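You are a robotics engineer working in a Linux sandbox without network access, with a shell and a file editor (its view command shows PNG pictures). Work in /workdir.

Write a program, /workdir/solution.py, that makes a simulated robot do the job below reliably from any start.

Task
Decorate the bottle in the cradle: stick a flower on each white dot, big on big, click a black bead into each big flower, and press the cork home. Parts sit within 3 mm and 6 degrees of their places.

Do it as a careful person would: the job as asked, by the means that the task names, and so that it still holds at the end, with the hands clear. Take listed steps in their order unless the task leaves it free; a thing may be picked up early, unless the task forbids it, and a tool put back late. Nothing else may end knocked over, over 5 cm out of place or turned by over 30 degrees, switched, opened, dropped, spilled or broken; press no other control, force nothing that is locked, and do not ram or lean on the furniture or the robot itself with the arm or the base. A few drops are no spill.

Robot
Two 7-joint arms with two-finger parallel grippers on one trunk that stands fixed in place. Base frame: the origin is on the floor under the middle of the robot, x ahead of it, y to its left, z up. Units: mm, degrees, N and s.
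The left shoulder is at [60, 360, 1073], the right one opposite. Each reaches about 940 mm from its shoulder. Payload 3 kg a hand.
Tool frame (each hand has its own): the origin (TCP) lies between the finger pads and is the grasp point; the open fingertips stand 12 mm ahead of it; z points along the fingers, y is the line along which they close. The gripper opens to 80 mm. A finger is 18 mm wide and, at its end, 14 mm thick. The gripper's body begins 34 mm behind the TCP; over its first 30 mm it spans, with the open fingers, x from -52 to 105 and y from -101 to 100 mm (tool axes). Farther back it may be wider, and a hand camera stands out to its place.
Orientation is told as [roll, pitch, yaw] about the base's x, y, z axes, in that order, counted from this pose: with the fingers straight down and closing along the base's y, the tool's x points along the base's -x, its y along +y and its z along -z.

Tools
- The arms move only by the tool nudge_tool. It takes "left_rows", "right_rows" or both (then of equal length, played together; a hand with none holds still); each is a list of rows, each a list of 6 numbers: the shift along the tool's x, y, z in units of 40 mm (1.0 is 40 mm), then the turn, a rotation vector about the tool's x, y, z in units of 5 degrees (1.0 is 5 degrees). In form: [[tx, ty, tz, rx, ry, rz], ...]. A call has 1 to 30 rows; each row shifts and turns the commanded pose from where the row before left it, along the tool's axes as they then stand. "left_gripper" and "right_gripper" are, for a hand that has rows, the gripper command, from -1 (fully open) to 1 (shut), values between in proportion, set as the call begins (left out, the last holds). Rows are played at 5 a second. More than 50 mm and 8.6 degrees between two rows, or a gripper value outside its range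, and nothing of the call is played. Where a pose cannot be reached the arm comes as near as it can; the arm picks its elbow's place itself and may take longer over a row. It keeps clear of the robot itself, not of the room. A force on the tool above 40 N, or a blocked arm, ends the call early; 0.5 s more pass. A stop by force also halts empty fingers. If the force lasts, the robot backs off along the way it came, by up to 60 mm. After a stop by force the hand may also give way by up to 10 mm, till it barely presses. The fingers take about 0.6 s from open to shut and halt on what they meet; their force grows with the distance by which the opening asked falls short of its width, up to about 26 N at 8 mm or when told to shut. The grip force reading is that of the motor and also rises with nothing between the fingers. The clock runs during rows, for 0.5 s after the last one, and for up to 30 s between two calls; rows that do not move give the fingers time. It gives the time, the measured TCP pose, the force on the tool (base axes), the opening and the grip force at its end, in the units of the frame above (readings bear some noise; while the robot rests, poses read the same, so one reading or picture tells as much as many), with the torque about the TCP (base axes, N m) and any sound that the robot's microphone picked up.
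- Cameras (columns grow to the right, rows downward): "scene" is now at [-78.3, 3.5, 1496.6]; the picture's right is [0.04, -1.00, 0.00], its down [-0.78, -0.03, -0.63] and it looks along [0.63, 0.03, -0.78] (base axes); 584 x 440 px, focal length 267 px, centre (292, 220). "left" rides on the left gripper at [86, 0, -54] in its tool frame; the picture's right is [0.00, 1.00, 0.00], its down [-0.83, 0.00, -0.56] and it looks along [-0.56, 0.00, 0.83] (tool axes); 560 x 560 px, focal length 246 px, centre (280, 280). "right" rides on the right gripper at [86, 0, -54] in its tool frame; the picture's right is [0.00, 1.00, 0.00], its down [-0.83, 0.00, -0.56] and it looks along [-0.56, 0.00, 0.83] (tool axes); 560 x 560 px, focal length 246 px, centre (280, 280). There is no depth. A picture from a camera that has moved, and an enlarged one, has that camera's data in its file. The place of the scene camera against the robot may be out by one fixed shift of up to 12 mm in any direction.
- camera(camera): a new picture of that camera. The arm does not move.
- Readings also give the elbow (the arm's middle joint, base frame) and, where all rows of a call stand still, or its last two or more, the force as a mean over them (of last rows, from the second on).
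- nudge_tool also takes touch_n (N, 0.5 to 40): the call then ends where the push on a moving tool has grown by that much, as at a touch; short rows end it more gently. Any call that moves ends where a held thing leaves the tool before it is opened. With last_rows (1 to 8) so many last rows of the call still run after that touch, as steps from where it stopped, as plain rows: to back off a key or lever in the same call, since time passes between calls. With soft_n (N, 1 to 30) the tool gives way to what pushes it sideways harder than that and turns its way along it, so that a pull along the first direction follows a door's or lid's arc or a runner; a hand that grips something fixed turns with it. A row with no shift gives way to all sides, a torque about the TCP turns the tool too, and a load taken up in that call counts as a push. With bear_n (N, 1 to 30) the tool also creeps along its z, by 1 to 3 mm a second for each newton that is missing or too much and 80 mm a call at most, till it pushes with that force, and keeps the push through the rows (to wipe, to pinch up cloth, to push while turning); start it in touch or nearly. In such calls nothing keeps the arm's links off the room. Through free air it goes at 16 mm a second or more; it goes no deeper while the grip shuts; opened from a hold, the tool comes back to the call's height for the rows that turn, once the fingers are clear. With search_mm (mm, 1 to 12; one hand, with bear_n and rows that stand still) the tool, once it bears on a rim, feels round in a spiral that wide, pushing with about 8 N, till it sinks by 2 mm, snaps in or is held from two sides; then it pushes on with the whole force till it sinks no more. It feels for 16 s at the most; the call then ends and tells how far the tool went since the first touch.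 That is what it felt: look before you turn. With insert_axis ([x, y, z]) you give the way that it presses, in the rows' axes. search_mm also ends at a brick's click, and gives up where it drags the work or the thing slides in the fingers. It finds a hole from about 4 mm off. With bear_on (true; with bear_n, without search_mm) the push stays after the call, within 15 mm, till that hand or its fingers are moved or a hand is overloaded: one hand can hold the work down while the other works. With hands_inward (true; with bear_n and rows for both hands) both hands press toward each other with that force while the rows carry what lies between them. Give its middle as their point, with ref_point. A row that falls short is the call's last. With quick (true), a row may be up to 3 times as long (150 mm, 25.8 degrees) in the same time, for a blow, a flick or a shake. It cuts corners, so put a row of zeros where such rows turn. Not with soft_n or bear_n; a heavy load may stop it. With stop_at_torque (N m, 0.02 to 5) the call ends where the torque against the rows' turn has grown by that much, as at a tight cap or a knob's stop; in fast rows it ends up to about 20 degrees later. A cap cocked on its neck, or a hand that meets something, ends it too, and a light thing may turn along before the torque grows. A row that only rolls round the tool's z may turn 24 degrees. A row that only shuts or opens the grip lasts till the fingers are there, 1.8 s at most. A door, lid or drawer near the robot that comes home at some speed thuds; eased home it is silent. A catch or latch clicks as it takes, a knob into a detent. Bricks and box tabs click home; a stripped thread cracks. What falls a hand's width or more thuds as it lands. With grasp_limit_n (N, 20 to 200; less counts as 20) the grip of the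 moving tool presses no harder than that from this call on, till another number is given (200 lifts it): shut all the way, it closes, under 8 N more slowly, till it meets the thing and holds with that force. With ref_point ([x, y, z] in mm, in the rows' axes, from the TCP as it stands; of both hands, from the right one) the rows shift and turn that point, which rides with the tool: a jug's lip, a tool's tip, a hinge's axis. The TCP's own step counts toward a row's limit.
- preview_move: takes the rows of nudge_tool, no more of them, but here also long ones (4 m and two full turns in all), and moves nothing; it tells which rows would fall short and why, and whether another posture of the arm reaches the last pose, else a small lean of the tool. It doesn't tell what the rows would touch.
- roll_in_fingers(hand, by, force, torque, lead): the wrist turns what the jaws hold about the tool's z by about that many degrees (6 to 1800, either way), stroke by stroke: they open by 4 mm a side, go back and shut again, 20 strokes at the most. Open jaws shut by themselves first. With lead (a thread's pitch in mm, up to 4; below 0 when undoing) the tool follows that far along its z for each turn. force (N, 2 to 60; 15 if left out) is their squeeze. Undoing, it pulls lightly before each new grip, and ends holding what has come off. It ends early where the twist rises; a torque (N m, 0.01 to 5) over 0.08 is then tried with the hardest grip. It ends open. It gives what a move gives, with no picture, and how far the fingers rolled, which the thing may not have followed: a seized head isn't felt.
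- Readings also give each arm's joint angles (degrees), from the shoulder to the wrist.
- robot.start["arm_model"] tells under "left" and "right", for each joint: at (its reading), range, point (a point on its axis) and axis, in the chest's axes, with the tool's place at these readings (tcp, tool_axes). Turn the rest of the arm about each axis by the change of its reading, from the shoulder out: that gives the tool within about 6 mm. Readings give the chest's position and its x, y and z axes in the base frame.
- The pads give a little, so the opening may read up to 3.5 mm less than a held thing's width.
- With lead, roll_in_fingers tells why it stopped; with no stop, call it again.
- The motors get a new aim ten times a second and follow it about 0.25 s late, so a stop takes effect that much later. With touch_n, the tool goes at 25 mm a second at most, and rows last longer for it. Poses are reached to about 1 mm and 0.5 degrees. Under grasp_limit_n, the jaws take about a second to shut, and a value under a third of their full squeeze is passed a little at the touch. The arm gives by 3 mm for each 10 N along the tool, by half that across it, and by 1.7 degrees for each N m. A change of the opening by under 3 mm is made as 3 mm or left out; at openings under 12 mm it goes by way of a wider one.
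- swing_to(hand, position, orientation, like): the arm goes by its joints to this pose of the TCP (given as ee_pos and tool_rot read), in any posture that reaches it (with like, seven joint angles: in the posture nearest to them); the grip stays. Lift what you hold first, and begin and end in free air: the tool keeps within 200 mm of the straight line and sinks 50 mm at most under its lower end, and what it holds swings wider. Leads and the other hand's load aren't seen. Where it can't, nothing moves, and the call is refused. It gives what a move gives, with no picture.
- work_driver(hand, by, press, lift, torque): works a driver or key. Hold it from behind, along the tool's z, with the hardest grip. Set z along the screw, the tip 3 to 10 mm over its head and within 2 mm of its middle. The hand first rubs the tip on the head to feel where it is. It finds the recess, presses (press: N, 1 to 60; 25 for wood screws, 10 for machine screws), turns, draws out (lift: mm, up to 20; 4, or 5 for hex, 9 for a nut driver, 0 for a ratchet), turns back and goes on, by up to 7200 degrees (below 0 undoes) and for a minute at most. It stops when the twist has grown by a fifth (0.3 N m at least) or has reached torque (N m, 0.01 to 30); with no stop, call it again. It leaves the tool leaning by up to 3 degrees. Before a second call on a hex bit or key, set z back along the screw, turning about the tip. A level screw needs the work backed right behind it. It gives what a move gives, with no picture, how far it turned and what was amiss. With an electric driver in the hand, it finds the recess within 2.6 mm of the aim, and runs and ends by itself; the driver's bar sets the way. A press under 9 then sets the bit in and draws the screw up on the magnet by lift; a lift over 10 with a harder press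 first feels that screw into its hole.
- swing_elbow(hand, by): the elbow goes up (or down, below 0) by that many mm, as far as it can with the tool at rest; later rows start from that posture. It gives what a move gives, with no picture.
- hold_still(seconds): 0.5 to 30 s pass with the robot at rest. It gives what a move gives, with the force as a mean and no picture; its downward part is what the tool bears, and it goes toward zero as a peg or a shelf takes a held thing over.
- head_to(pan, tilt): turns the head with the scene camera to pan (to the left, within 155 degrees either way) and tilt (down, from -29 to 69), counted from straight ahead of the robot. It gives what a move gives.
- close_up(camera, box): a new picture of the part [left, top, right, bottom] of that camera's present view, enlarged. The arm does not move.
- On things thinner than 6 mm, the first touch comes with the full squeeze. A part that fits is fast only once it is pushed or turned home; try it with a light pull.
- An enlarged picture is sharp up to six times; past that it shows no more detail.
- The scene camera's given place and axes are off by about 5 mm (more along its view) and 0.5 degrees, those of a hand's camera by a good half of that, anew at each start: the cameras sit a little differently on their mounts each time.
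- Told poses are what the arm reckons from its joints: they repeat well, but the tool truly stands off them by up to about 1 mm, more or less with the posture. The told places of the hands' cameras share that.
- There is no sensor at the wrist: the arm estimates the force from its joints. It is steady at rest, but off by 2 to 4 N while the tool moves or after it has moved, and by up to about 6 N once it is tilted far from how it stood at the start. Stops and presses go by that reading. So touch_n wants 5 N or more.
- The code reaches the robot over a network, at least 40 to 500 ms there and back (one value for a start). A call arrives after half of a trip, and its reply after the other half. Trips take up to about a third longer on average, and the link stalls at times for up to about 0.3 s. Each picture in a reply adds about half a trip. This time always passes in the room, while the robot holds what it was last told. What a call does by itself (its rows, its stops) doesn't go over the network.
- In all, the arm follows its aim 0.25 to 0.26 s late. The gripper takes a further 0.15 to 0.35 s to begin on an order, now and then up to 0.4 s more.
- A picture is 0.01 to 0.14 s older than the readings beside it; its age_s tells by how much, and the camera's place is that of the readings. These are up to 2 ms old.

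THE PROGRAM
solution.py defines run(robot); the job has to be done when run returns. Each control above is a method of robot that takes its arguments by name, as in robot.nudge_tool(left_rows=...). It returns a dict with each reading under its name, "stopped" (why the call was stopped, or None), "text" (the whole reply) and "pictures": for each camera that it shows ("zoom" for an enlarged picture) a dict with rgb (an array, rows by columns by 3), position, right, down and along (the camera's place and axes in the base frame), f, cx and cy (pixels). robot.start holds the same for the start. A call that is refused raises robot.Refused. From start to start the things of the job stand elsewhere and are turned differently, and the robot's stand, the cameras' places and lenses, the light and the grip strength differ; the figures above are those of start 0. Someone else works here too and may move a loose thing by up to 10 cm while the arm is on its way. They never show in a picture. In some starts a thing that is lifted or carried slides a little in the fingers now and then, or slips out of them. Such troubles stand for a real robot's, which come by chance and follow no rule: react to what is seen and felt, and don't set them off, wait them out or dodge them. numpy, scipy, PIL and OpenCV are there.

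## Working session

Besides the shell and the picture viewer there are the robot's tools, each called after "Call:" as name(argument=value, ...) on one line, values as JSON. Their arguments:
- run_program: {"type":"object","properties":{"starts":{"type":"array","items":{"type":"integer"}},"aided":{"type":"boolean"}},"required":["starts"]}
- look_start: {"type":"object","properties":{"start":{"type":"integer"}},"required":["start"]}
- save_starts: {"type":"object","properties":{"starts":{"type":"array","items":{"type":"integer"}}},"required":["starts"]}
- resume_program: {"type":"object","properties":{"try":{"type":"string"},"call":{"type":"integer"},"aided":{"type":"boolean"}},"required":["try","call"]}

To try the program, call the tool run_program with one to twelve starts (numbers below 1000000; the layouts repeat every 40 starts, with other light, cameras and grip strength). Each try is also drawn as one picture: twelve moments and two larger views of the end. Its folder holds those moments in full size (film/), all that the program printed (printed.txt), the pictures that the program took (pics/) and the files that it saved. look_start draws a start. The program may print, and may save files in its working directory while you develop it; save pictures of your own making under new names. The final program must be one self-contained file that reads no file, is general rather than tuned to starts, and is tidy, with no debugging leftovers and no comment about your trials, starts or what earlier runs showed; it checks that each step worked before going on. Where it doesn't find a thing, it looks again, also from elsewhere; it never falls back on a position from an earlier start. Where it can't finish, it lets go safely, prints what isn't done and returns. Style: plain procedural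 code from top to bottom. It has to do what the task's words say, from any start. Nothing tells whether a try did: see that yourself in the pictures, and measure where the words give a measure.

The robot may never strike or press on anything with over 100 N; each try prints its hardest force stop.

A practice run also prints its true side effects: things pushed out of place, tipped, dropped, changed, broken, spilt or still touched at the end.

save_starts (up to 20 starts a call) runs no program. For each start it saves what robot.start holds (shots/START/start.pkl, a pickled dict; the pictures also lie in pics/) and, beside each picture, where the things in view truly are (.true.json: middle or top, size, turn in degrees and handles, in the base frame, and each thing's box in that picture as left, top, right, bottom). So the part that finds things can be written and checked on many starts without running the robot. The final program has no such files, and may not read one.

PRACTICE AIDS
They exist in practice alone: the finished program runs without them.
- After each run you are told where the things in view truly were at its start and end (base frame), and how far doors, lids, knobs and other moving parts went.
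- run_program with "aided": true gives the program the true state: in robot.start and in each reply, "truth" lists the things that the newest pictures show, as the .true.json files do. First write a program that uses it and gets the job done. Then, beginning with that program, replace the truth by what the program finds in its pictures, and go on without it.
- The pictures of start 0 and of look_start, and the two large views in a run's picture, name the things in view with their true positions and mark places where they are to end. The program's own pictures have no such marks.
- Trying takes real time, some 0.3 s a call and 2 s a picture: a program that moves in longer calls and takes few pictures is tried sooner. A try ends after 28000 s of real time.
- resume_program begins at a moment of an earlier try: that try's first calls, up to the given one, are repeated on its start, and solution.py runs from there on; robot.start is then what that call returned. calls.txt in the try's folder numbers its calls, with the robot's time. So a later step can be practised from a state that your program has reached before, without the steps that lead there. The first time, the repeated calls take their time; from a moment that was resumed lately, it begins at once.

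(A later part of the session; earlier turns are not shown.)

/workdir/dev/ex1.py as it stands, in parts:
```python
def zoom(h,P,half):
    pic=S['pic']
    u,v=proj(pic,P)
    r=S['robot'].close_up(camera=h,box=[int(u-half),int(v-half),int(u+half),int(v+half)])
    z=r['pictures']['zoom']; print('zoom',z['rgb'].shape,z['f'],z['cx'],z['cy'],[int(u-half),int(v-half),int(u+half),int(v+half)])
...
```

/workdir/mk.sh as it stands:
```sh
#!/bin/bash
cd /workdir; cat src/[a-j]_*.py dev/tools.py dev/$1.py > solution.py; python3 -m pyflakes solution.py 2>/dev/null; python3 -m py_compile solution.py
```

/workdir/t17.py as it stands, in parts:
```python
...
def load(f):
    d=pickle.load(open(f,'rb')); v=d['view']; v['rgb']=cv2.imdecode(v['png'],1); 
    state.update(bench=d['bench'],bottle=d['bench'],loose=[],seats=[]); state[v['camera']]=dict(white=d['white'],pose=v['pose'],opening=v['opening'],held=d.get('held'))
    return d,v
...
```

View /tmp/m.png

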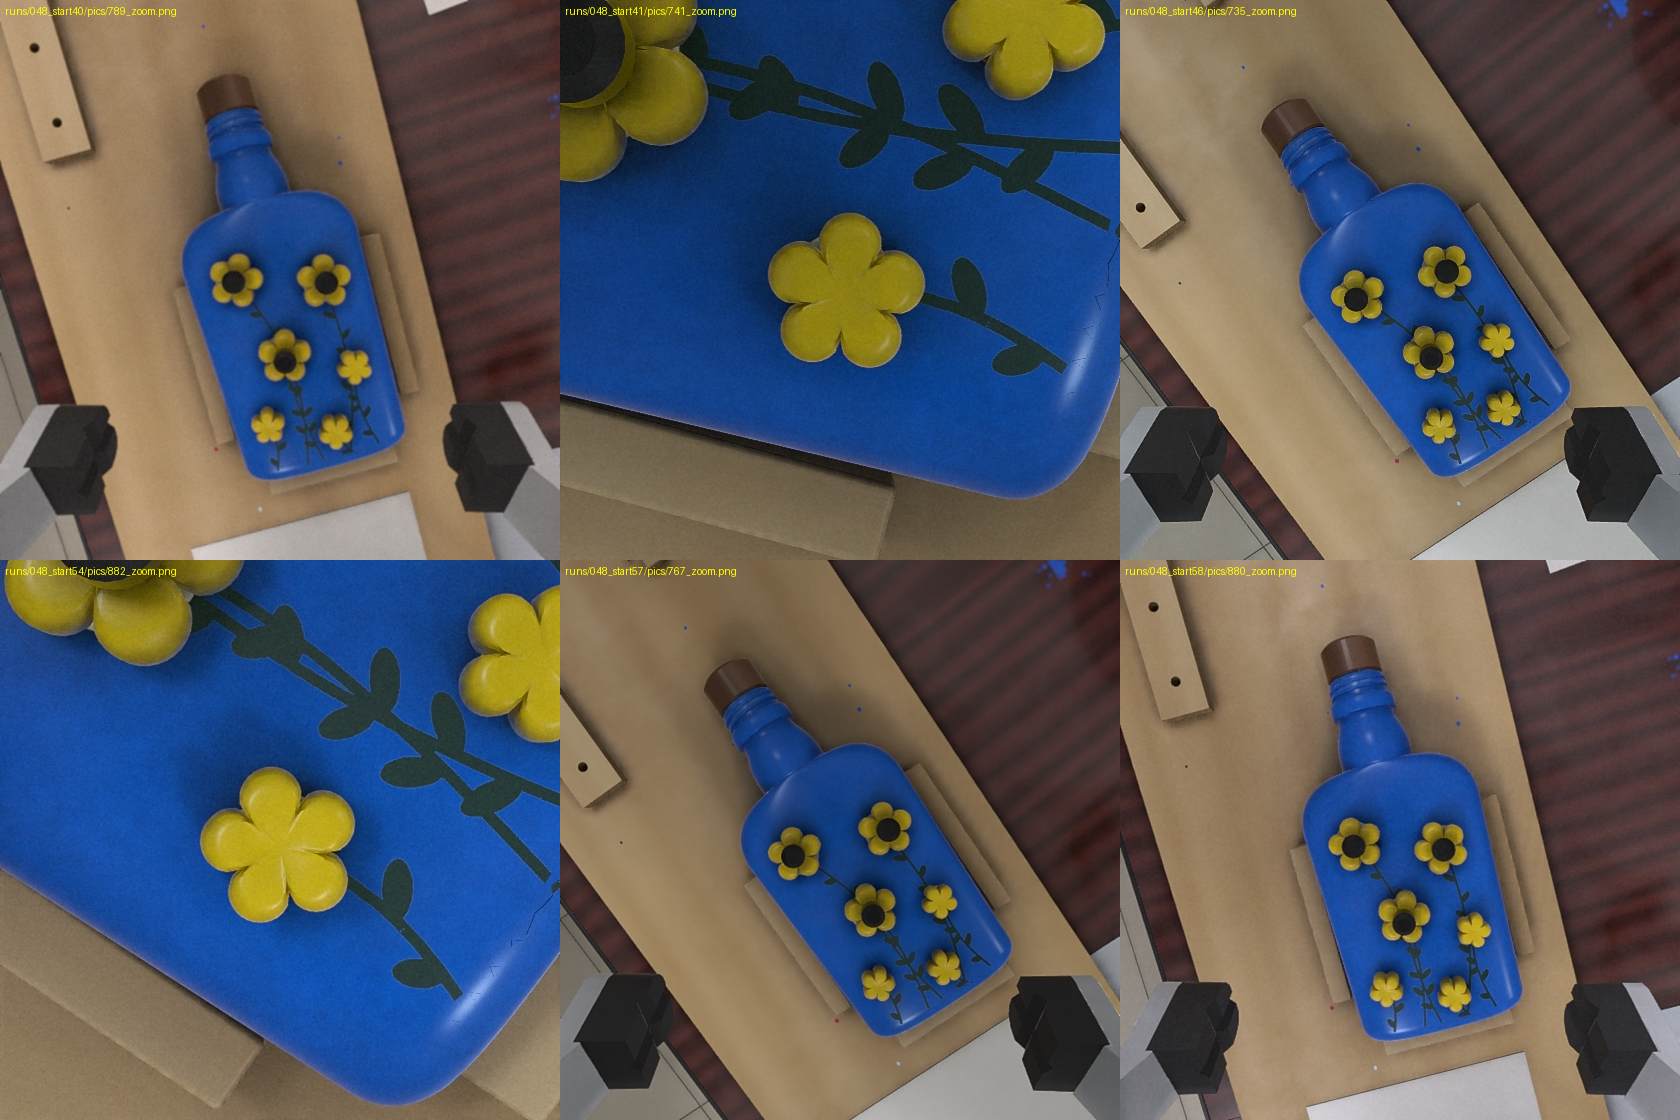

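```bash
cd /workdir; cat > last.py <<'E'
import sys,glob,os,json
from PIL import Image,ImageDraw
ds=sorted(glob.glob('runs/%s_start*'%sys.argv[1]),key=lambda d:int(d.split('start')[1]))
if len(sys.argv)>2: ds=[d for d in ds if d.split('start')[1] in sys.argv[2:]]
ims=[]
for d in ds:
    fs=sorted(glob.glob(d+'/pics/*zoom.png'),key=lambda p:int(os.path.basename(p).split('_')[0]))
    def f_of(p):
        j=json.load(open(p[:-4]+'.json')); return j.get('f',j.get('focal'))
    f=next(p for p in fs[::-1] if f_of(p)<700)
    im=Image.open(f).convert('RGB').resize((560,560)); ImageDraw.Draw(im).text((5,5),f,fill=(255,255,0)); ims.append(im)
n=min(3,len(ims)); M=Image.new('RGB',(560*n,560*((len(ims)+n-1)//n)))
for k,im in enumerate(ims): M.paste(im,(560*(k%n),560*(k//n)))
M.save('/tmp/m.png')
E
cat runs/048_start54/pics/882_zoom.json | head -c 600; python3 last.py 048 41 54
```

```text
{"position": [559.0, -18.3, 977.2], "right": [0.9839, -0.1785, 0.004], "down": [-0.1783, -0.9813, 0.0721], "along": [-0.0089, -0.0717, -0.9974], "f": 1380.4, "cx": 291.2, "cy": 291.2, "age_s": 0.103}
```

View /tmp/m.png

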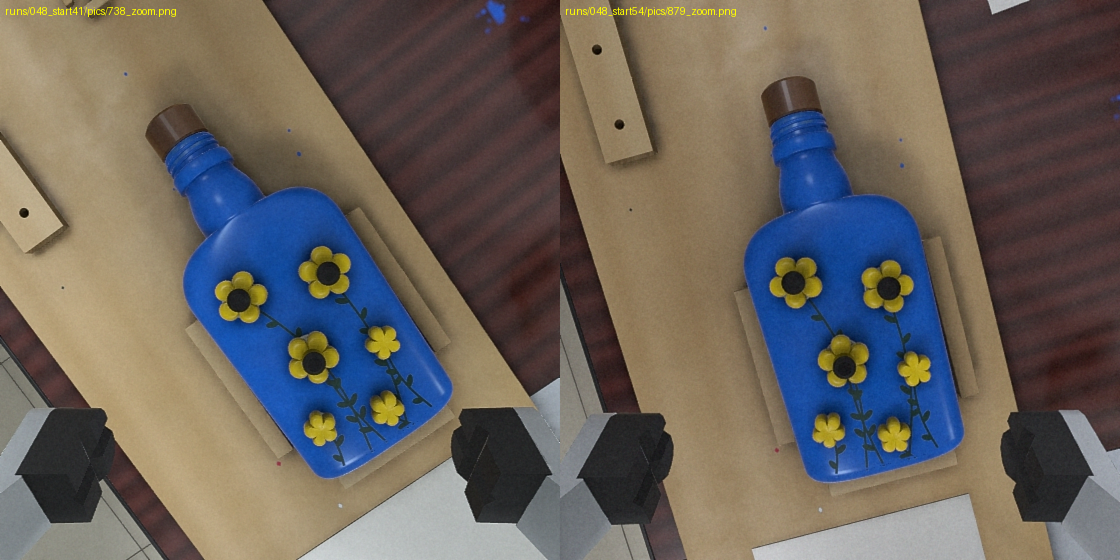

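```bash
cd /workdir; cat > fitend.py <<'E'
import sys,numpy as np
from scipy.optimize import least_squares
D=np.array([(-14.3,-21.6),(31.8,-7.5),(-0.3,23.3),(66.6,-25.7),(46.6,27.3),(79.1,8.4)])
# line: start corkyaw corkx corky then 6 flower x y
for line in sys.stdin:
    a=[float(x) for x in line.split()]; yaw=a[1]-180-90; c=np.array(a[2:4]); F=np.array(a[4:]).reshape(-1,2)
    def rel(x):
        t=np.radians(x[2]); R=np.array([[np.cos(t),-np.sin(t)],[np.sin(t),np.cos(t)]])
        P=(F-x[:2])@R+[-104.2,0]; k=np.linalg.norm(P[:,None]-D,axis=2).argmin(1); return P-D[k],k
    r=least_squares(lambda x:np.r_[rel(x)[0].ravel()/0.9,(x[:2]-c)/0.3,(x[2]-yaw)/0.3],[*c,yaw])
    o,k=rel(r.x); print(int(a[0]),'max %.1f'%np.linalg.norm(o,axis=1).max(),np.linalg.norm(o,axis=1).round(1),sorted(k.tolist())==list(range(6)) and set(k[:3])=={0,1,2})
E
python3 fitend.py <<'E'
40 -134 489 145 539 67 581 45 579 90 616 58 625 23 592 8
41 -135 527 109 617 51 618 6 575 31 653 21 629 -31 662 -15
46 -135 491 73 540 -6 582 16 582 -28 594 -66 615 -15 626 -51
54 -135 456 109 546 53 547 7 503 31 581 22 558 -30 590 -15
57 -135 528 109 574 31 618 52 618 9 662 -14 629 -30 652 20
58 -135 492 145 541 65 580 87 582 44 627 22 618 57 594 6
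E
./mk.sh ex23
```

```text
40 max 1.3 [0.9 0.3 1.  1.3 0.9 1.3] True
41 max 1.2 [0.6 1.2 1.1 0.3 0.6 0.3] True
46 max 1.9 [0.8 1.1 0.6 0.5 1.9 0.5] True
54 max 1.2 [1.1 0.7 1.2 0.7 0.1 1.1] True
57 max 1.8 [1.7 0.7 1.6 1.2 0.6 1.8] True
58 max 1.9 [1.4 1.9 0.9 1.  0.5 0.3] True
```

Call:
run_program(starts=[58,40,19,20,21,22], aided=true)

```text
start 58: the program ran to its end; ended at 1425 s after 909 calls; force stops 0; side effects: none; picture: runs/049_start58/film.png
truly, at the start (base frame, mm): big resin flower middle [651.0, -29.0, 773.0], turned -150.0 degrees; big resin flower middle [609.0, -133.0, 774.0], turned -68.0 degrees; big resin flower middle [710.0, -262.0, 764.0], turned 115.0 degrees; small resin flower middle [448.0, 161.0, 773.0], turned -89.0 degrees; small resin flower middle [463.0, 50.0, 773.0], turned -111.0 degrees; small resin flower middle [743.0, -73.0, 775.0], turned -120.0 degrees; centre bead middle [438.0, -45.0, 766.0], turned -18.0 degrees; centre bead middle [529.0, -87.0, 775.0], turned -12.0 degrees; bottle cork middle [408.0, 234.0, 785.0], turned -134.0 degrees; fan vanes middle [715.0, 474.0, 959.0], turned to 0.0 degrees (shut 0.0, open 180.0); banding wheel plate middle [785.0, 304.0, 809.0], turned to -0.0 degrees (shut 0.0, open 180.0); fan middle [688.0, 519.0, 909.0], turned 31.0 degrees; test card middle [537.0, 340.0, 760.0], turned -40.0 degrees; fan speed dial middle [721.0, 464.0, 807.0], turned to 0.0 degrees (shut 0.0, open 120.0); banding wheel middle [785.0, 304.0, 777.0], turned -45.0 degrees; stem-painted bottle middle [560.0, 76.0, 791.0], turned 45.0 degrees
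truly, at the end (base frame, mm): big resin flower middle [549.0, 58.0, 818.0], turned -96.0 degrees; big resin flower middle [591.0, 79.0, 818.0], turned 96.0 degrees; big resin flower middle [593.0, 33.0, 818.0], turned 135.0 degrees; small resin flower middle [636.0, 12.0, 818.0], turned -126.0 degrees; small resin flower middle [627.0, 47.0, 818.0], turned -115.0 degrees; small resin flower middle [604.0, -5.0, 818.0], turned -54.0 degrees; centre bead middle [549.0, 58.0, 825.0], turned -160.0 degrees; centre bead middle [593.0, 33.0, 825.0], turned -143.0 degrees; centre bead middle [591.0, 79.0, 825.0], turned 52.0 degrees; bottle cork middle [502.0, 136.0, 791.0], turned -135.0 degrees; stem-painted bottle middle [575.0, 62.0, 791.0], turned 45.0 degrees; flower project board middle [575.0, 20.0, 776.0], turned -45.0 degrees; test card middle [537.0, 340.0, 760.0], turned -40.0 degrees; banding wheel plate middle [785.0, 304.0, 809.0], turned to -0.0 degrees (shut 0.0, open 180.0); banding wheel middle [785.0, 304.0, 777.0], turned -45.0 degrees; money plant middle [860.0, 74.0, 842.0], turned -45.0 degrees
truly, parts that move: fan vanes turns from 0 (shut) to 180 (open) degrees: 0 at the start, 0 to 0 on the way, 0 at the end; banding wheel plate turns from 0 (shut) to 180 (open) degrees: -0 at the start, -0 to -0 on the way, -0 at the end; fan speed dial turns from 0 (shut) to 120 (open) degrees: 0 at the start, 0 to 0 on the way, 0 at the end; ink pad lid turns from 0 (shut) to 150 (open) degrees: -0 at the start, -0 to -0 on the way, -0 at the end

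start 40: the program ran to its end; ended at 1106 s after 740 calls; force stops 0; side effects: none; picture: runs/049_start40/film.png
truly, at the start (base frame, mm): big resin flower middle [434.0, 65.0, 773.0], turned -110.0 degrees; big resin flower middle [834.0, -210.0, 764.0], turned -100.0 degrees; big resin flower middle [586.0, -82.0, 773.0], turned 13.0 degrees; small resin flower middle [520.0, 219.0, 773.0], turned -60.0 degrees; small resin flower middle [628.0, -184.0, 773.0], turned 162.0 degrees; small resin flower middle [747.0, -103.0, 775.0], turned 62.0 degrees; centre bead middle [475.0, 232.0, 775.0], turned -119.0 degrees; centre bead middle [486.0, -60.0, 775.0], turned 107.0 degrees; bottle cork middle [408.0, 234.0, 785.0], turned -134.0 degrees; fan vanes middle [715.0, 474.0, 959.0], turned to 0.0 degrees (shut 0.0, open 180.0); test card middle [537.0, 340.0, 760.0], turned -40.0 degrees; banding wheel plate middle [785.0, 304.0, 809.0], turned to -0.0 degrees (shut 0.0, open 180.0); fan middle [688.0, 519.0, 909.0], turned 31.0 degrees; stem-painted bottle middle [560.0, 76.0, 791.0], turned 45.0 degrees; fan speed dial middle [721.0, 464.0, 807.0], turned to 0.0 degrees (shut 0.0, open 120.0); banding wheel middle [785.0, 304.0, 777.0], turned -45.0 degrees
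truly, at the end (base frame, mm): big resin flower middle [545.0, 58.0, 818.0], turned -108.0 degrees; big resin flower middle [587.0, 35.0, 818.0], turned -96.0 degrees; big resin flower middle [587.0, 79.0, 818.0], turned 36.0 degrees; small resin flower middle [623.0, 48.0, 818.0], turned -59.0 degrees; small resin flower middle [632.0, 13.0, 818.0], turned 163.0 degrees; small resin flower middle [599.0, -3.0, 818.0], turned -161.0 degrees; centre bead middle [545.0, 58.0, 825.0], turned -159.0 degrees; centre bead middle [587.0, 79.0, 825.0], turned 74.0 degrees; centre bead middle [587.0, 35.0, 825.0], turned -156.0 degrees; bottle cork middle [497.0, 136.0, 791.0], turned -135.0 degrees; stem-painted bottle middle [571.0, 62.0, 791.0], turned 45.0 degrees; flower project board middle [571.0, 21.0, 776.0], turned -45.0 degrees; test card middle [537.0, 340.0, 760.0], turned -40.0 degrees; banding wheel plate middle [785.0, 304.0, 809.0], turned to -0.0 degrees (shut 0.0, open 180.0); banding wheel middle [785.0, 304.0, 777.0], turned -45.0 degrees; money plant middle [860.0, 74.0, 842.0], turned -45.0 degrees
truly, parts that move: fan vanes turns from 0 (shut) to 180 (open) degrees: 0 at the start, 0 to 0 on the way, 0 at the end; banding wheel plate turns from 0 (shut) to 180 (open) degrees: -0 at the start, -0 to -0 on the way, -0 at the end; fan speed dial turns from 0 (shut) to 120 (open) degrees: 0 at the start, 0 to 0 on the way, 0 at the end; ink pad lid turns from 0 (shut) to 150 (open) degrees: -0 at the start, -0 to -0 on the way, -0 at the end

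start 19: the program ran to its end; ended at 1163 s after 697 calls; force stops 0; side effects: none; picture: runs/049_start19/film.png
truly, at the start (base frame, mm): big resin flower middle [617.0, -89.0, 775.0], turned -25.0 degrees; big resin flower middle [487.0, -32.0, 773.0], turned 42.0 degrees; big resin flower middle [654.0, -265.0, 773.0], turned -13.0 degrees; small resin flower middle [334.0, 41.0, 773.0], turned -37.0 degrees; small resin flower middle [681.0, -47.0, 774.0], turned -157.0 degrees; small resin flower middle [478.0, -138.0, 764.0], turned -139.0 degrees; centre bead middle [447.0, -122.0, 766.0], turned -106.0 degrees; bottle cork middle [373.0, 199.0, 785.0], turned -134.0 degrees; fan vanes middle [680.0, 439.0, 959.0], turned to 0.0 degrees (shut 0.0, open 180.0); banding wheel plate middle [749.0, 269.0, 809.0], turned to -0.0 degrees (shut 0.0, open 180.0); money plant middle [825.0, 39.0, 842.0], turned -45.0 degrees; banding wheel middle [749.0, 269.0, 777.0], turned -45.0 degrees; fan speed dial middle [686.0, 429.0, 807.0], turned to 0.0 degrees (shut 0.0, open 120.0); fan middle [653.0, 484.0, 909.0], turned 31.0 degrees; stem-painted bottle middle [525.0, 41.0, 791.0], turned 45.0 degrees; plant jar middle [805.0, 39.0, 804.0], turned -45.0 degrees
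truly, at the end (base frame, mm): big resin flower middle [552.0, 41.0, 817.0], turned -25.0 degrees; big resin flower middle [570.0, -170.0, 782.0], turned 55.0 degrees; big resin flower middle [556.0, -4.0, 817.0], turned 11.0 degrees; small resin flower middle [600.0, -25.0, 817.0], turned -37.0 degrees; small resin flower middle [588.0, 10.0, 817.0], turned -157.0 degrees; small resin flower middle [567.0, -42.0, 817.0], turned -127.0 degrees; centre bead middle [556.0, -4.0, 825.0], turned -149.0 degrees; centre bead middle [564.0, -169.0, 777.0], turned -91.0 degrees; centre bead middle [552.0, 41.0, 825.0], turned 60.0 degrees; bottle cork middle [465.0, 98.0, 791.0], turned -135.0 degrees; stem-painted bottle middle [538.0, 24.0, 791.0], turned 45.0 degrees; flower project board middle [539.0, -17.0, 776.0], turned -45.0 degrees; test card middle [502.0, 304.0, 760.0], turned -40.0 degrees; banding wheel plate middle [749.0, 269.0, 809.0], turned to -0.0 degrees (shut 0.0, open 180.0); banding wheel middle [749.0, 269.0, 777.0], turned -45.0 degrees; money plant middle [825.0, 39.0, 842.0], turned -45.0 degrees
truly, parts that move: fan vanes turns from 0 (shut) to 180 (open) degrees: 0 at the start, 0 to 0 on the way, 0 at the end; banding wheel plate turns from 0 (shut) to 180 (open) degrees: -0 at the start, -0 to -0 on the way, -0 at the end; fan speed dial turns from 0 (shut) to 120 (open) degrees: 0 at the start, 0 to 0 on the way, 0 at the end; ink pad lid turns from 0 (shut) to 150 (open) degrees: -0 at the start, -0 to -0 on the way, -0 at the end

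start 20: the program ran to its end; ended at 2331 s after 1452 calls; force stops 3, the hardest at 40 N; side effects: none; picture: runs/049_start20/film.png
truly, at the start (base frame, mm): big resin flower middle [764.0, -202.0, 775.0], turned -169.0 degrees; big resin flower middle [745.0, -92.0, 773.0], turned -152.0 degrees; big resin flower middle [586.0, -149.0, 773.0], turned 36.0 degrees; small resin flower middle [673.0, -245.0, 775.0], turned 179.0 degrees; small resin flower middle [699.0, -162.0, 775.0], turned 99.0 degrees; small resin flower middle [795.0, -327.0, 764.0], turned 117.0 degrees; centre bead middle [457.0, -134.0, 766.0], turned -121.0 degrees; bottle cork middle [408.0, 163.0, 785.0], turned -134.0 degrees; fan vanes middle [715.0, 404.0, 959.0], turned to 0.0 degrees (shut 0.0, open 180.0); test card middle [537.0, 269.0, 760.0], turned -40.0 degrees; fan middle [688.0, 448.0, 909.0], turned 31.0 degrees; banding wheel plate middle [785.0, 234.0, 809.0], turned to -0.0 degrees (shut 0.0, open 180.0); fan speed dial middle [721.0, 394.0, 807.0], turned to 0.0 degrees (shut 0.0, open 120.0); banding wheel middle [785.0, 234.0, 777.0], turned -45.0 degrees; stem-painted bottle middle [560.0, 6.0, 791.0], turned 45.0 degrees; flower project board middle [559.0, -35.0, 776.0], turned -45.0 degrees
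truly, at the end (base frame, mm): big resin flower middle [578.0, 17.0, 818.0], turned -169.0 degrees; big resin flower middle [579.0, -27.0, 817.0], turned -138.0 degrees; big resin flower middle [536.0, -3.0, 817.0], turned 78.0 degrees; small resin flower middle [590.0, -65.0, 817.0], turned -90.0 degrees; small resin flower middle [613.0, -12.0, 817.0], turned 114.0 degrees; small resin flower middle [623.0, -49.0, 817.0], turned 87.0 degrees; centre bead middle [578.0, 17.0, 825.0], turned 57.0 degrees; centre bead middle [536.0, -3.0, 825.0], turned -161.0 degrees; centre bead middle [579.0, -27.0, 825.0], turned -116.0 degrees; bottle cork middle [460.0, -35.0, 785.0], turned -130.0 degrees; stem-painted bottle middle [562.0, 1.0, 791.0], turned 45.0 degrees; flower project board middle [565.0, -43.0, 776.0], turned -45.0 degrees; test card middle [537.0, 269.0, 760.0], turned -40.0 degrees; banding wheel plate middle [785.0, 234.0, 809.0], turned to -0.0 degrees (shut 0.0, open 180.0); banding wheel middle [785.0, 234.0, 777.0], turned -45.0 degrees; money plant middle [860.0, 3.0, 842.0], turned -45.0 degrees
truly, parts that move: fan vanes turns from 0 (shut) to 180 (open) degrees: 0 at the start, 0 to 0 on the way, 0 at the end; banding wheel plate turns from 0 (shut) to 180 (open) degrees: -0 at the start, -0 to -0 on the way, -0 at the end; fan speed dial turns from 0 (shut) to 120 (open) degrees: 0 at the start, 0 to 0 on the way, 0 at the end; ink pad lid turns from 0 (shut) to 150 (open) degrees: -0 at the start, -0 to -0 on the way, -0 at the end

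start 21: the program ran to its end; ended at 1093 s after 666 calls; force stops 0; side effects: none; picture: runs/049_start21/film.png
truly, at the start (base frame, mm): big resin flower middle [779.0, -248.0, 764.0], turned -108.0 degrees; big resin flower middle [467.0, -14.0, 773.0], turned 139.0 degrees; big resin flower middle [678.0, -262.0, 773.0], turned 74.0 degrees; small resin flower middle [576.0, -213.0, 773.0], turned 82.0 degrees; small resin flower middle [480.0, -100.0, 773.0], turned 100.0 degrees; small resin flower middle [630.0, -132.0, 775.0], turned -122.0 degrees; centre bead middle [530.0, -154.0, 775.0], turned 41.0 degrees; bottle cork middle [373.0, 199.0, 785.0], turned -134.0 degrees; fan vanes middle [680.0, 439.0, 959.0], turned to 0.0 degrees (shut 0.0, open 180.0); banding wheel plate middle [749.0, 269.0, 809.0], turned to -0.0 degrees (shut 0.0, open 180.0); money plant middle [825.0, 39.0, 842.0], turned -45.0 degrees; banding wheel middle [749.0, 269.0, 777.0], turned -45.0 degrees; stem-painted bottle middle [525.0, 41.0, 791.0], turned 45.0 degrees; fan middle [653.0, 484.0, 909.0], turned 31.0 degrees; fan speed dial middle [686.0, 429.0, 807.0], turned to 0.0 degrees (shut 0.0, open 120.0); test card middle [502.0, 304.0, 760.0], turned -40.0 degrees
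truly, at the end (base frame, mm): big resin flower middle [550.0, 3.0, 818.0], turned -109.0 degrees; big resin flower middle [509.0, 27.0, 818.0], turned 137.0 degrees; big resin flower middle [549.0, 48.0, 818.0], turned 119.0 degrees; small resin flower middle [596.0, -19.0, 818.0], turned -24.0 degrees; small resin flower middle [586.0, 18.0, 818.0], turned 101.0 degrees; small resin flower middle [564.0, -35.0, 818.0], turned -120.0 degrees; centre bead middle [509.0, 27.0, 825.0], turned -151.0 degrees; centre bead middle [550.0, 3.0, 825.0], turned -134.0 degrees; centre bead middle [549.0, 48.0, 825.0], turned 71.0 degrees; bottle cork middle [461.0, 106.0, 791.0], turned -135.0 degrees; stem-painted bottle middle [535.0, 31.0, 791.0], turned 45.0 degrees; flower project board middle [535.0, -11.0, 776.0], turned -45.0 degrees; test card middle [502.0, 304.0, 760.0], turned -40.0 degrees; banding wheel plate middle [749.0, 269.0, 809.0], turned to -0.0 degrees (shut 0.0, open 180.0); banding wheel middle [749.0, 269.0, 777.0], turned -45.0 degrees; money plant middle [825.0, 39.0, 842.0], turned -45.0 degrees
truly, parts that move: fan vanes turns from 0 (shut) to 180 (open) degrees: 0 at the start, 0 to 0 on the way, 0 at the end; banding wheel plate turns from 0 (shut) to 180 (open) degrees: -0 at the start, -0 to -0 on the way, -0 at the end; fan speed dial turns from 0 (shut) to 120 (open) degrees: 0 at the start, 0 to 0 on the way, 0 at the end; ink pad lid turns from 0 (shut) to 150 (open) degrees: -0 at the start, -0 to -0 on the way, -0 at the end

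start 22: the program ran to its end; ended at 1119 s after 717 calls; force stops 0; side effects: none; picture: runs/049_start22/film.png
truly, at the start (base frame, mm): big resin flower middle [622.0, -165.0, 773.0], turned -72.0 degrees; big resin flower middle [679.0, -197.0, 774.0], turned 66.0 degrees; big resin flower middle [773.0, -34.0, 773.0], turned -122.0 degrees; small resin flower middle [762.0, -260.0, 764.0], turned 111.0 degrees; small resin flower middle [392.0, 13.0, 764.0], turned 78.0 degrees; small resin flower middle [822.0, -118.0, 773.0], turned 41.0 degrees; centre bead middle [401.0, 116.0, 775.0], turned 99.0 degrees; centre bead middle [427.0, 45.0, 775.0], turned 26.0 degrees; centre bead middle [579.0, -118.0, 775.0], turned -53.0 degrees; bottle cork middle [408.0, 234.0, 785.0], turned -134.0 degrees; stem-painted bottle middle [560.0, 76.0, 791.0], turned 45.0 degrees; test card middle [537.0, 340.0, 760.0], turned -40.0 degrees; flower project board middle [559.0, 36.0, 776.0], turned -45.0 degrees; fan vanes middle [715.0, 474.0, 959.0], turned to 0.0 degrees (shut 0.0, open 180.0); banding wheel plate middle [785.0, 304.0, 809.0], turned to -0.0 degrees (shut 0.0, open 180.0); money plant middle [860.0, 74.0, 842.0], turned -45.0 degrees
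truly, at the end (base frame, mm): big resin flower middle [545.0, 62.0, 817.0], turned -73.0 degrees; big resin flower middle [587.0, 37.0, 818.0], turned 84.0 degrees; big resin flower middle [586.0, 82.0, 818.0], turned -121.0 degrees; small resin flower middle [631.0, 16.0, 818.0], turned -137.0 degrees; small resin flower middle [624.0, 52.0, 818.0], turned 72.0 degrees; small resin flower middle [600.0, 1.0, 818.0], turned 102.0 degrees; centre bead middle [545.0, 62.0, 825.0], turned -158.0 degrees; centre bead middle [586.0, 82.0, 825.0], turned 60.0 degrees; centre bead middle [587.0, 37.0, 825.0], turned -122.0 degrees; bottle cork middle [498.0, 140.0, 791.0], turned -135.0 degrees; stem-painted bottle middle [571.0, 66.0, 791.0], turned 45.0 degrees; flower project board middle [572.0, 24.0, 776.0], turned -45.0 degrees; test card middle [537.0, 340.0, 760.0], turned -40.0 degrees; banding wheel plate middle [785.0, 304.0, 809.0], turned to -0.0 degrees (shut 0.0, open 180.0); banding wheel middle [785.0, 304.0, 777.0], turned -45.0 degrees; money plant middle [860.0, 74.0, 842.0], turned -45.0 degrees
truly, parts that move: fan vanes turns from 0 (shut) to 180 (open) degrees: 0 at the start, 0 to 0 on the way, 0 at the end; banding wheel plate turns from 0 (shut) to 180 (open) degrees: -0 at the start, -0 to -0 on the way, -0 at the end; ink pad lid turns from 0 (shut) to 150 (open) degrees: -0 at the start, -0 to -0 on the way, -0 at the end; fan speed dial turns from 0 (shut) to 120 (open) degrees: 0 at the start, 0 to 0 on the way, 0 at the end
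```

```bash
cd /workdir; for d in runs/049_*; do echo $d; grep -v "^  \|^Trace\|^Refused" $d/out.txt | cut -c1-330; done
```

```text
runs/049_start19
! fill: the big flower is no longer where it was
off small [ 1.1 -2.8] by False home 0 after own
slid small [ 1.4 -0.9] by [ 0.6 -0.7] home 1 after own
swing left [ 116   58 -150  151   25   84  -50] away False
swing left [-137   76  138  148  -42  100   22] away False
HOME 1111111111 tries [2, 1, 1, 3, 3, 2, 2, 2, 1, 1] real 1470
FINAL bi 2.4 z26 t0, bi 1.2 z26 t0, bi 0.8 z26 t0, sm 1.0 z26 t0, sm 2.6 z26 t0, sm 1.7 z26 t0, be 0.8 z34 t0, be 1.2 z34 t0, be 2.4 z34 t0, cork [-103.9    0.7    0. ] t90 y180
TILT None None [62, 130, 62, 62, 62, 62, 28] big v21 HELD, big v-21 fell, big v-7 HELD, small v9 HELD, small v25 HELD, small v-27 HELD
runs/049_start20
! fill: the cork did not find the neck
! fill: the right arm was stopped: stopped in row 19 (right hand): the force on the tool passed it
! fill: the cork did not find the neck
! fill: the cork did not find the neck
! fill: the right arm was stopped: stopped in row 19 (right hand): the force on the tool passed it
! fill: the right arm was stopped: stopped in row 19 (right hand): the force on the tool passed it
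! fill: the cork did not find the neck
! fill: the cork did not find the neck
! fill: the cork did not find the neck
! fill: the cork did not find the neck
! fill: the cork did not find the neck
! fill: the cork did not find the neck
HOME 1111111110 tries [1, 1, 1, 2, 2, 2, 2, 2, 2, 12] real 2746
FINAL bi 1.7 z27 t0, bi 1.2 z26 t0, bi 0.4 z26 t0, sm 1.7 z26 t0, sm 1.3 z26 t0, sm 1.0 z26 t0, be 1.7 z34 t0, be 0.4 z34 t0, be 1.2 z34 t0, cork [-52.3 -99.   -6. ] t90 y185
TILT None None [65, 65, 65, 65, 65, 65, 25] big v22 HELD, big v-8 HELD, big v-21 HELD, small v-27 HELD, small v26 HELD, small v8 HELD
runs/049_start21
slid big [ 0.3 -0.9] by [ 0.2 -1.4] home 1 after bead
swing right [-141   72  139  148  -39   96   19] away False
HOME 1111111111 tries [1, 1, 1, 2, 2, 2, 2, 4, 2, 1] real 1475
FINAL bi 1.2 z27 t0, bi 0.6 z26 t0, bi 1.4 z26 t0, sm 0.9 z26 t0, sm 1.4 z26 t0, sm 0.7 z26 t0, be 0.6 z34 t0, be 1.2 z34 t0, be 1.4 z34 t0, cork [-104.7    1.4    0. ] t90 y180
TILT None None [61, 61, 61, 61, 61, 61, 29] big v-8 HELD, big v-22 HELD, big v22 HELD, small v8 HELD, small v27 HELD, small v-26 HELD
runs/049_start22
closer small 0.39
swing left [ 116   58 -151  151   24   84  -50] away False
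slid big [-1.3  0.4] by [-1.  -0.2] home 1 after bead
HOME 1111111111 tries [1, 1, 1, 2, 2, 2, 2, 2, 4, 1] real 1473
FINAL bi 2.0 z26 t0, bi 1.7 z26 t0, bi 1.4 z26 t0, sm 1.9 z26 t0, sm 1.4 z26 t0, sm 0.3 z26 t0, be 2.0 z34 t0, be 1.4 z34 t0, be 1.7 z34 t0, cork [-103.9    0.7    0. ] t90 y180
TILT None None [61, 61, 61, 61, 61, 61, 29] big v-22 HELD, big v-9 HELD, big v22 HELD, small v7 HELD, small v26 HELD, small v-25 HELD
runs/049_start40
swing left [ 116   58 -151  151   25   84  -50] away False
! fill: the stem of the bead did not find the hole
HOME 1111111111 tries [1, 1, 2, 2, 2, 2, 2, 1, 3, 1] real 1383
FINAL bi 1.2 z26 t0, bi 0.8 z26 t0, bi 0.8 z26 t0, sm 0.8 z26 t0, sm 1.3 z27 t0, sm 0.3 z26 t0, be 1.2 z34 t0, be 0.8 z34 t0, be 0.8 z34 t0, cork [-103.9    0.7    0. ] t90 y180
TILT None None [62, 62, 62, 62, 62, 62, 28] big v-21 HELD, big v-7 HELD, big v24 HELD, small v28 HELD, small v8 HELD, small v-25 HELD
runs/049_start58
! fill: the big flower is no longer where it was
off big [-1.2 -2.5] by False home 0 after own
off big [-0.7 -2.2] by [ 0.  -0.2] home 1 after big
! fill: the flower did not stay on the middle of its dot
! fill: the flower does not lie flat on its dot
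slid small [1.6 0.2] by [ 0.9 -0.3] home 1 after own
closer small 0.39
HOME 1111111111 tries [1, 1, 1, 4, 3, 2, 2, 2, 2, 1] real 1836
FINAL bi 1.3 z27 t0, bi 0.4 z27 t0, bi 0.8 z26 t0, sm 1.3 z26 t0, sm 0.4 z26 t0, sm 0.7 z26 t0, be 0.8 z34 t0, be 0.4 z34 t0, cork [-104.7   -0.     0. ] t90 y180
TILT None None [63, 63, 63, 63, 63, 63, 27] big v-21 HELD, big v23 HELD, big v-7 HELD, small v8 HELD, small v27 HELD, small v-26 HELD
```

```bash
cd /workdir; awk '/SEAT cork/{f=1} f' runs/049_start20/log.txt | grep -v "seat p" | cut -c1-210 | head -90; grep -n "misfit\|mount" runs/049_start20/log.txt | head -6 | cut -c1-220
```

```text
SEAT cork [-103.    0.    0.] try 0 t 1243
  fit p123 cork [-227    4   -4] tilt 92 m 0.72 err [ 0.4  1.  -0.8] tt 90
  plan left [403 170 785   0   0 -44] op 37 cost 2.3 c [0. 0. 2.]
  hover p125 cork [-228    4   -3] tilt 90 m 0.76 err [-0.6  1.2 -0.2] tt 90
   at grip [ 0.2 -0.3 -0.2  0.   0.   0.2]
  held p126 cork [-145    0    7] tilt 90 m 0.74 err [-0.6  0.6 -0. ] tt 90 c [0.2 0.2 1.5] d [-0.2  0.2 -0.3] dang 0.9
   brace [656. -89. 784.   0.  30. -45.]
  held p127 cork [-145    0    7] tilt 90 m 0.73 err [-0.3  0.7 -0.1] tt 90 c [0.3 0.2 1.5] d [ 0. -0.  0.] dang 0.1
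   in [-14.    0.7   0.5] [0.1 0.8 1.3]
the cork did not find the neck
# ! fill: the cork did not find the neck
   parked right [  9 -55 -25 151 -20  82  -3]
   parked left [ 12 -56 -27 151 -22  83  -1]
  check p128 [ 0.7 -0.1  0. ] yaw 0.2 misfit 1.15 paint 0.99 left [ 34  34 -10  87  27  83  36]
   TRUE bottle [ 0.7 -0.5  2.9] tilt 90 yaw 45.0
   parked left [ 22 -61 -33 150 -29  86   6]
SEAT cork [-102.   -1.    0.] try 1 t 1354
  fit p131 cork [ -49 -105  -16] tilt 131 m 0.32 err [ 0.9  0.4 -5. ] tt 69
  fit p134 cork [ -50 -103  -18] tilt 111 m 0.23 err [ 1.4  1.  -8.8] tt 69
  fit p139 cork [ -50 -102  -10] tilt 93 m 0.33 err [ 2.2  1.3 -3.9] tt 69
   parked right [ -4 -51 -15 152 -12  79 -11]
   parked left [ 24 -62 -34 150 -30  88   8]
  fit p150 cork [ -51 -107   -3] tilt 69 m 0.78 err [-0.2  0.1 -0. ] tt 69
  plan left [448 -34 791  10  15 -39] op 39 cost 4.5 c [-0.6 -0.4  4.4]
   parked right [  3 -52 -21 151 -16  80  -7]
  hover p152 cork [ -53 -107   -1] tilt 69 m 0.87 err [-0.5  1.1 -0. ] tt 69
   at grip [0.1 0.1 0.3 0.2 0.1 0. ]
  held p153 cork [-143   -1    6] tilt 90 m 0.74 err [-1.   0.7  0.1] tt 90 c [-0.7 -0.2  4.6] d [-0.  -0.2 -0. ] dang 0.9
   STOP stopped in row 19 (right hand): the force on the tool passed its limit at 40 N (the readings are from after the stop); the commanded pose is now the measured one
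the right arm was stopped: stopped in row 19 (right hand): the force on the tool passed its limit at 40 N (the readings are from after the stop); the commanded pose is now the measured one
# ! fill: the right arm was stopped: stopped in row 19 (right hand): the force on the tool passed it
   parked right [ 13 -57 -28 151 -23  83   0]
   parked left [ 25 -63 -35 150 -31  88   9]
swing left [ 25 -63 -35 150 -31  88   9] away False
   swung left [-24 -49   0 152   0  77 -24] [ 330.  480. 1130.    0.   -0.   -0.]
  check p154 [ 1.  -0.6  0. ] yaw 0.2 misfit 1.29 paint 0.98 left [ 2 38 32 87  4 79 50]
   TRUE bottle [ 0.4 -0.   2.9] tilt 90 yaw 45.0
   parked left [-12 -50 -10 152  -8  78 -16]
SEAT cork [-101.   -1.    0.] try 2 t 1517
  fit p157 cork [-53 -87 -28] tilt 83 m 0.38 err [ -1.6   2.5 -23.8] tt 90
   parked right [  8 -54 -24 151 -20  81  -4]
   parked left [ -9 -50 -11 152  -9  78 -15]
  fit p164 cork [-58 -98  -5] tilt 90 m 0.83 err [-0.8 -0.8 -0.4] tt 90
  plan left [448 -20 789   0 -10 -41] op 37 cost 4.8 c [-1.   0.   4.7]
   parked right [ 15 -57 -29 151 -24  83   1]
  hover p166 cork [-61 -98  -3] tilt 90 m 0.80 err [-1.5  0.4 -0.4] tt 90
   at grip [-0.4 -0.2  0.3  0.   0.2 -0.1]
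  held p167 cork [-143   -2    6] tilt 90 m 0.71 err [-1.4  0.5 -0.2] tt 90 c [-1.3 -0.2  4.9] d [-0.  -0.2 -0.1] dang 0.4
   brace [656. -89. 784.   0.  30. -45.]
  held p168 cork [-143   -2    6] tilt 90 m 0.71 err [-1.5  0.5 -0.1] tt 90 c [-1.3 -0.2  4.9] d [ 0. -0. -0.] dang 0.1
   in [-15.2   0.2   0.7] [1.4 1.7 1.7]
the cork did not find the neck
# ! fill: the cork did not find the neck
   parked right [ 26 -63 -36 150 -31  89   9]
swing right [ 26 -63 -36 150 -31  89   9] away False
   swung right [-24 -49   0 152   0  77 -24] [ 330. -480. 1130.    0.    0.    0.]
   parked left [ -5 -51 -14 152 -11  78 -13]
  check p169 [ 1.1 -0.2  0. ] yaw 0.2 misfit 1.24 paint 0.99 left [17 35 13 87 15 80 43]
   TRUE bottle [ 0.3 -0.4  2.9] tilt 90 yaw 45.0
   parked left [  4 -53 -21 151 -17  80  -7]
SEAT cork [-101.   -1.    0.] try 3 t 1664
  fit p172 cork [-53 -90 -28] tilt 84 m 0.41 err [ -1.9   2.  -24. ] tt 90
   parked right [-29 -50   4 152   3  78 -27]
   parked left [  6 -54 -22 151 -18  80  -5]
  fit p179 cork [ -58 -100   -5] tilt 89 m 0.89 err [-0.9 -0.6  0.1] tt 90
  plan left [ 448  -23  786    0    0 -220] op 37 cost 6.4 c [-0. -0.  2.]
   parked right [-14 -50  -8 152  -6  78 -18]
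  hover p181 cork [ -58 -100   -3] tilt 90 m 0.90 err [ 0.3 -0.4 -0. ] tt 90
   at grip [ 0.1 -0.2  0.4  0.   0.2  0. ]
  held p182 cork [-143    0    6] tilt 91 m 0.49 err [ 0.2 -0.5  0.1] tt 90 c [-0.2  0.3  2.5] d [0.  0.3 0.1] dang 1.5
   brace [656. -89. 784.   0.  30. -45.]
  held p183 cork [-143   -1    6] tilt 92 m 0.48 err [ 0.  -0.5  0.2] tt 90 c [-0.1  0.3  2.5] d [ 0. -0.  0.] dang 0.2
   in [-13.6  -0.5   0.8] [ 0.1  1.5 -0.9]
the cork did not find the neck
# ! fill: the cork did not find the neck
   parked right [ -3 -52 -16 152 -13  79 -11]
   parked left [  7 -54 -23 151 -19  81  -4]
  check p184 [ 1.  -0.4  0. ] yaw 0.2 misfit 1.18 paint 0.99 left [29 34 -3 86 23 82 38]
   TRUE bottle [ 0.5 -0.2  2.9] tilt 90 yaw 45.0
   parked left [ 17 -59 -30 151 -25  85   3]
SEAT cork [-102.   -1.    0.] try 4 t 1816
  fit p187 cork [ -60 -100   -7] tilt 85 m 0.49 err [-0.  -0.4 -2.9] tt 90
  plan left [ 443  -20  786    0   25 -220] op 37 cost 7.9 c [ 2.4 -0.   3.9]
   parked right [ -6 -50 -14 152 -11  78 -13]
  hover p189 cork [ -61 -100   -4] tilt 91 m 0.87 err [ 0.3  0.4 -0.4] tt 90
   at grip [ 0.7 -0.3 -0.8 -0.1  0.   0.1]
  held p190 cork [-144    0    5] tilt 89 m 0.63 err [-0.5  0.2  0.4] tt 89 c [2.1 0.1 2.8] d [ 0.   0.1 -0. ] dang 0.8
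   STOP stopped in row 19 (right hand): the force on the tool passed its limit at 40 N (the readings are from after the stop); the commanded pose is now the measured one
the right arm was stopped: stopped in row 19 (right hand): the force on the tool passed its limit at 40 N (the readings are from after the stop); the commanded pose is now the measured one
# ! fill: the right arm was stopped: stopped in row 19 (right hand): the force on the tool passed it
3:left misfit 1.0761557325301403
4:left mount [-1.32  1.95 -1.33  0.22  0.14  0.13 -0.14  0.12 -0.07] res 0.10 n 24 True bench [560.4   6.4 788.1] yaw -44.84 misfit 1.08
6:right misfit 1.100491830413937
7:right mount [-0.09 -1.76  1.07  0.28  0.11  0.07 -0.53 -0.29  0.95] res 0.12 n 24 True bench [559.2   6.3 790. ] yaw -45.06 misfit 1.10
26:  check p26 [ 0.2 -0.1  0. ] yaw 0.1 misfit 0.62 paint 1.00 right [ 6 30 24 98 17 67 59]
38:  check p27 [0.5 0.1 0. ] yaw 0.1 misfit 0.55 paint 1.00 right [ 24  43  28  76 -33  94 -23]
```

```bash
cd /workdir; awk '/SEAT bead/{f=1} f' runs/049_start19/log.txt | grep -v "seat p.* \(small\|bead\)" | cut -c1-170 | tail -75 | head -60
```

```text
   seat p124 big [33 -8 26] tilt 0 m 0.82 err [ 0.9  0.2 -0.1] tt 0 off [0.7 0.5]
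SEAT big [33. -8. 22.] try 0 t 1245
   press pose [ 542.8   11.9  845.3    0.    -0.  -120. ]
     push 0.0 [543.5  11.2 849.2] [0. 0. 0.] False
     push 2.6 [543.6  11.4 846.6] [-0.8  0.5  0.5] False
     push 4.5 [542.8  11.2 844.7] [0.2 1.8 4.8] False
     push 4.6 [542.7  11.4 844.6] [ 1.9  0.9 11.3] False
     push 4.7 [542.7  11.4 844.5] [ 1.1  2.  15.1] False
     push 4.8 [542.7  11.5 844.4] [ 0.7  1.2 19.2] False
   give [-2.   2.3 -8.9] reached [542.7  11.5 844.4] [ 0.6  1.  19.2]
   pressed -0.1
  check p125 [ 0.6 -0.2  0. ] yaw 0.5 misfit 0.47 paint 0.99 left [-12  34  66 113 -60  79 -40]
   TRUE bottle [ 0.6 -0.4  0.4] tilt 90 yaw 45.0
   seat p125 big [-13 -22  26] tilt 0 m 0.80 err [-0.1  0.2 -1.3] tt 0 off [0.3 0.8]
   seat p125 big [-1 21 26] tilt 0 m 0.92 err [-0.2 -0.1 -0.3] tt 0 off [-1.1 -1.7]
   seat p125 big [33 -8 26] tilt 0 m 0.82 err [ 1.   0.5 -0.1] tt 0 off [0.7 0.5]
SEAT bead [-13. -21.  31.] try 0 t 1281
  fit p127 bead [-253  -40  -14] tilt 87 m 0.87 err [-0.1  0.4  1.4] tt 90
  plan right [309 190 783   0 -10   0] op 17 cost 3.9 c [-5.4  0.   9.2]
   parked left [-137   76  138  148  -42  100   22]
# swing left [-137   76  138  148  -42  100   22] away False
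   swung left [-24 -49   0 152   0  77 -24] [ 330.  480. 1130.    0.    0.   -0.]
  hover p129 bead [-253  -41  -15] tilt 90 m 0.83 err [0.7 0.4 0.2] tt 90
   at grip [ 0.3 -0.2 -0.7  0.  -0.1  0.1]
  held p130 bead [-43 -52  58] tilt 0 m 0.78 err [-0.6 -0.4 -0.3] tt 1 c [-5.2 -0.   8.5] d [-0. -0. -0.] dang 0.4
  hole p131 big [-13 -21  26] tilt 0 m 0.89 err [ 1.   0.3 -1.8] tt 0 off [-0.81  0.04  0.  ] r 2.86 seen 1.0
   SOUND heard: snap snap
   in [-0.7 -0.1  1.4  2.1  0.2  1.9] [493.  35. 832.   0.  80. 180.] height 2.7
   TRUE bead [ 0.1 -0.4  4.3] tilt 1 yaw 172.0
  check p133 [ 0.7 -0.4  0. ] yaw 0.6 misfit 0.73 paint 1.00 right [ -1  23  53 120 -63  53 -69]
   TRUE bottle [-0.1 -0.3  0.9] tilt 90 yaw 45.0
   seat p133 big [-13 -22  26] tilt 0 m 0.75 err [ 0.1 -0.1 -0.8] tt 0 off [0.  0.8]
   seat p133 big [-1 21 26] tilt 0 m 0.92 err [ 0.2 -0.6 -0.7] tt 0 off [-1.3 -1.7]
   seat p133 big [33 -8 26] tilt 0 m 0.86 err [ 1.2 -0.1 -0.6] tt 0 off [0.6 0.5]
SEAT cork [-102.   -1.    0.] try 0 t 1354
   parked right [-38 -50  10 152   8  78 -33]
swing right [-38 -50  10 152   8  78 -33] away False
   swung right [-24 -49   0 152   0  77 -24] [ 330. -480. 1130.    0.   -0.    0.]
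  fit p135 cork [-226    6   -5] tilt 90 m 0.90 err [ 0.2 -0.7  0.5] tt 90
  plan left [368 204 787   0   0 -45] op 37 cost 3.3 c [0. 0. 2.]
  hover p137 cork [-227    6   -5] tilt 90 m 0.86 err [-0.1  0.1  0.5] tt 90
   at grip [ 0.2 -0.1  0.3  0.1 -0.2 -0.2]
  held p138 cork [-144   -1    6] tilt 91 m 0.81 err [-0.3  0.1  0.4] tt 91 c [0.1 0.1 2.1] d [-0.1  0.1 -0.2] dang 0.7
   brace [621. -53. 786.   0.  30. -44.]
  held p139 cork [-144   -1    6] tilt 91 m 0.82 err [-0.2  0.7  0.5] tt 91 c [0.1 0.1 2.1] d [ 0. -0.  0.] dang 0.0
   in [-7.4  0.4  0.3] [-1.6  0.3  0.9]
     push 0.0 [439.5 124.3 793. ] [ 2.1 -0.1 -0.6] False
     push 2.3 [441.3 122.8 793.1] [ 1.5  0.7 -1.4] False
     push 5.7 [443.8 120.6 793.4] [1.8 0.5 0. ] False
     push 6.6 [444.3 119.7 793.2] [-1.5  4.1  2.7] False
     push 7.8 [445.4 119.2 793.4] [-6.3  8.7  4. ] False
     push 9.6 [446.9 118.1 793.2] [-9.5 12.3  5.1] False
     push 11.8 [448.8 116.9 793.2] [-12.2  13.    5.1] False
   SOUND heard: snap snap
     push 0.0 [450.3 115.  793.9] [-11.2  14.5   4.5] True
     push 0.0 [450.3 115.  793.9] [-7.6  8.3  1.6] True
   parked right [ -9 -50 -11 152  -9  78 -15]
  check p140 [ 6.4 -0.2  0. ] yaw 0.1 misfit 0.61 paint 0.99 left [ 16  36  30  88 -24  92  -9]
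   TRUE bottle [ 0.4 -0.4  0.4] tilt 90 yaw 45.0
   seat p140 big [-15 -21  26] tilt 0 m 0.85 err [-0.3 -0.2 -0.3] tt 0 off [-0.3  1. ]
```

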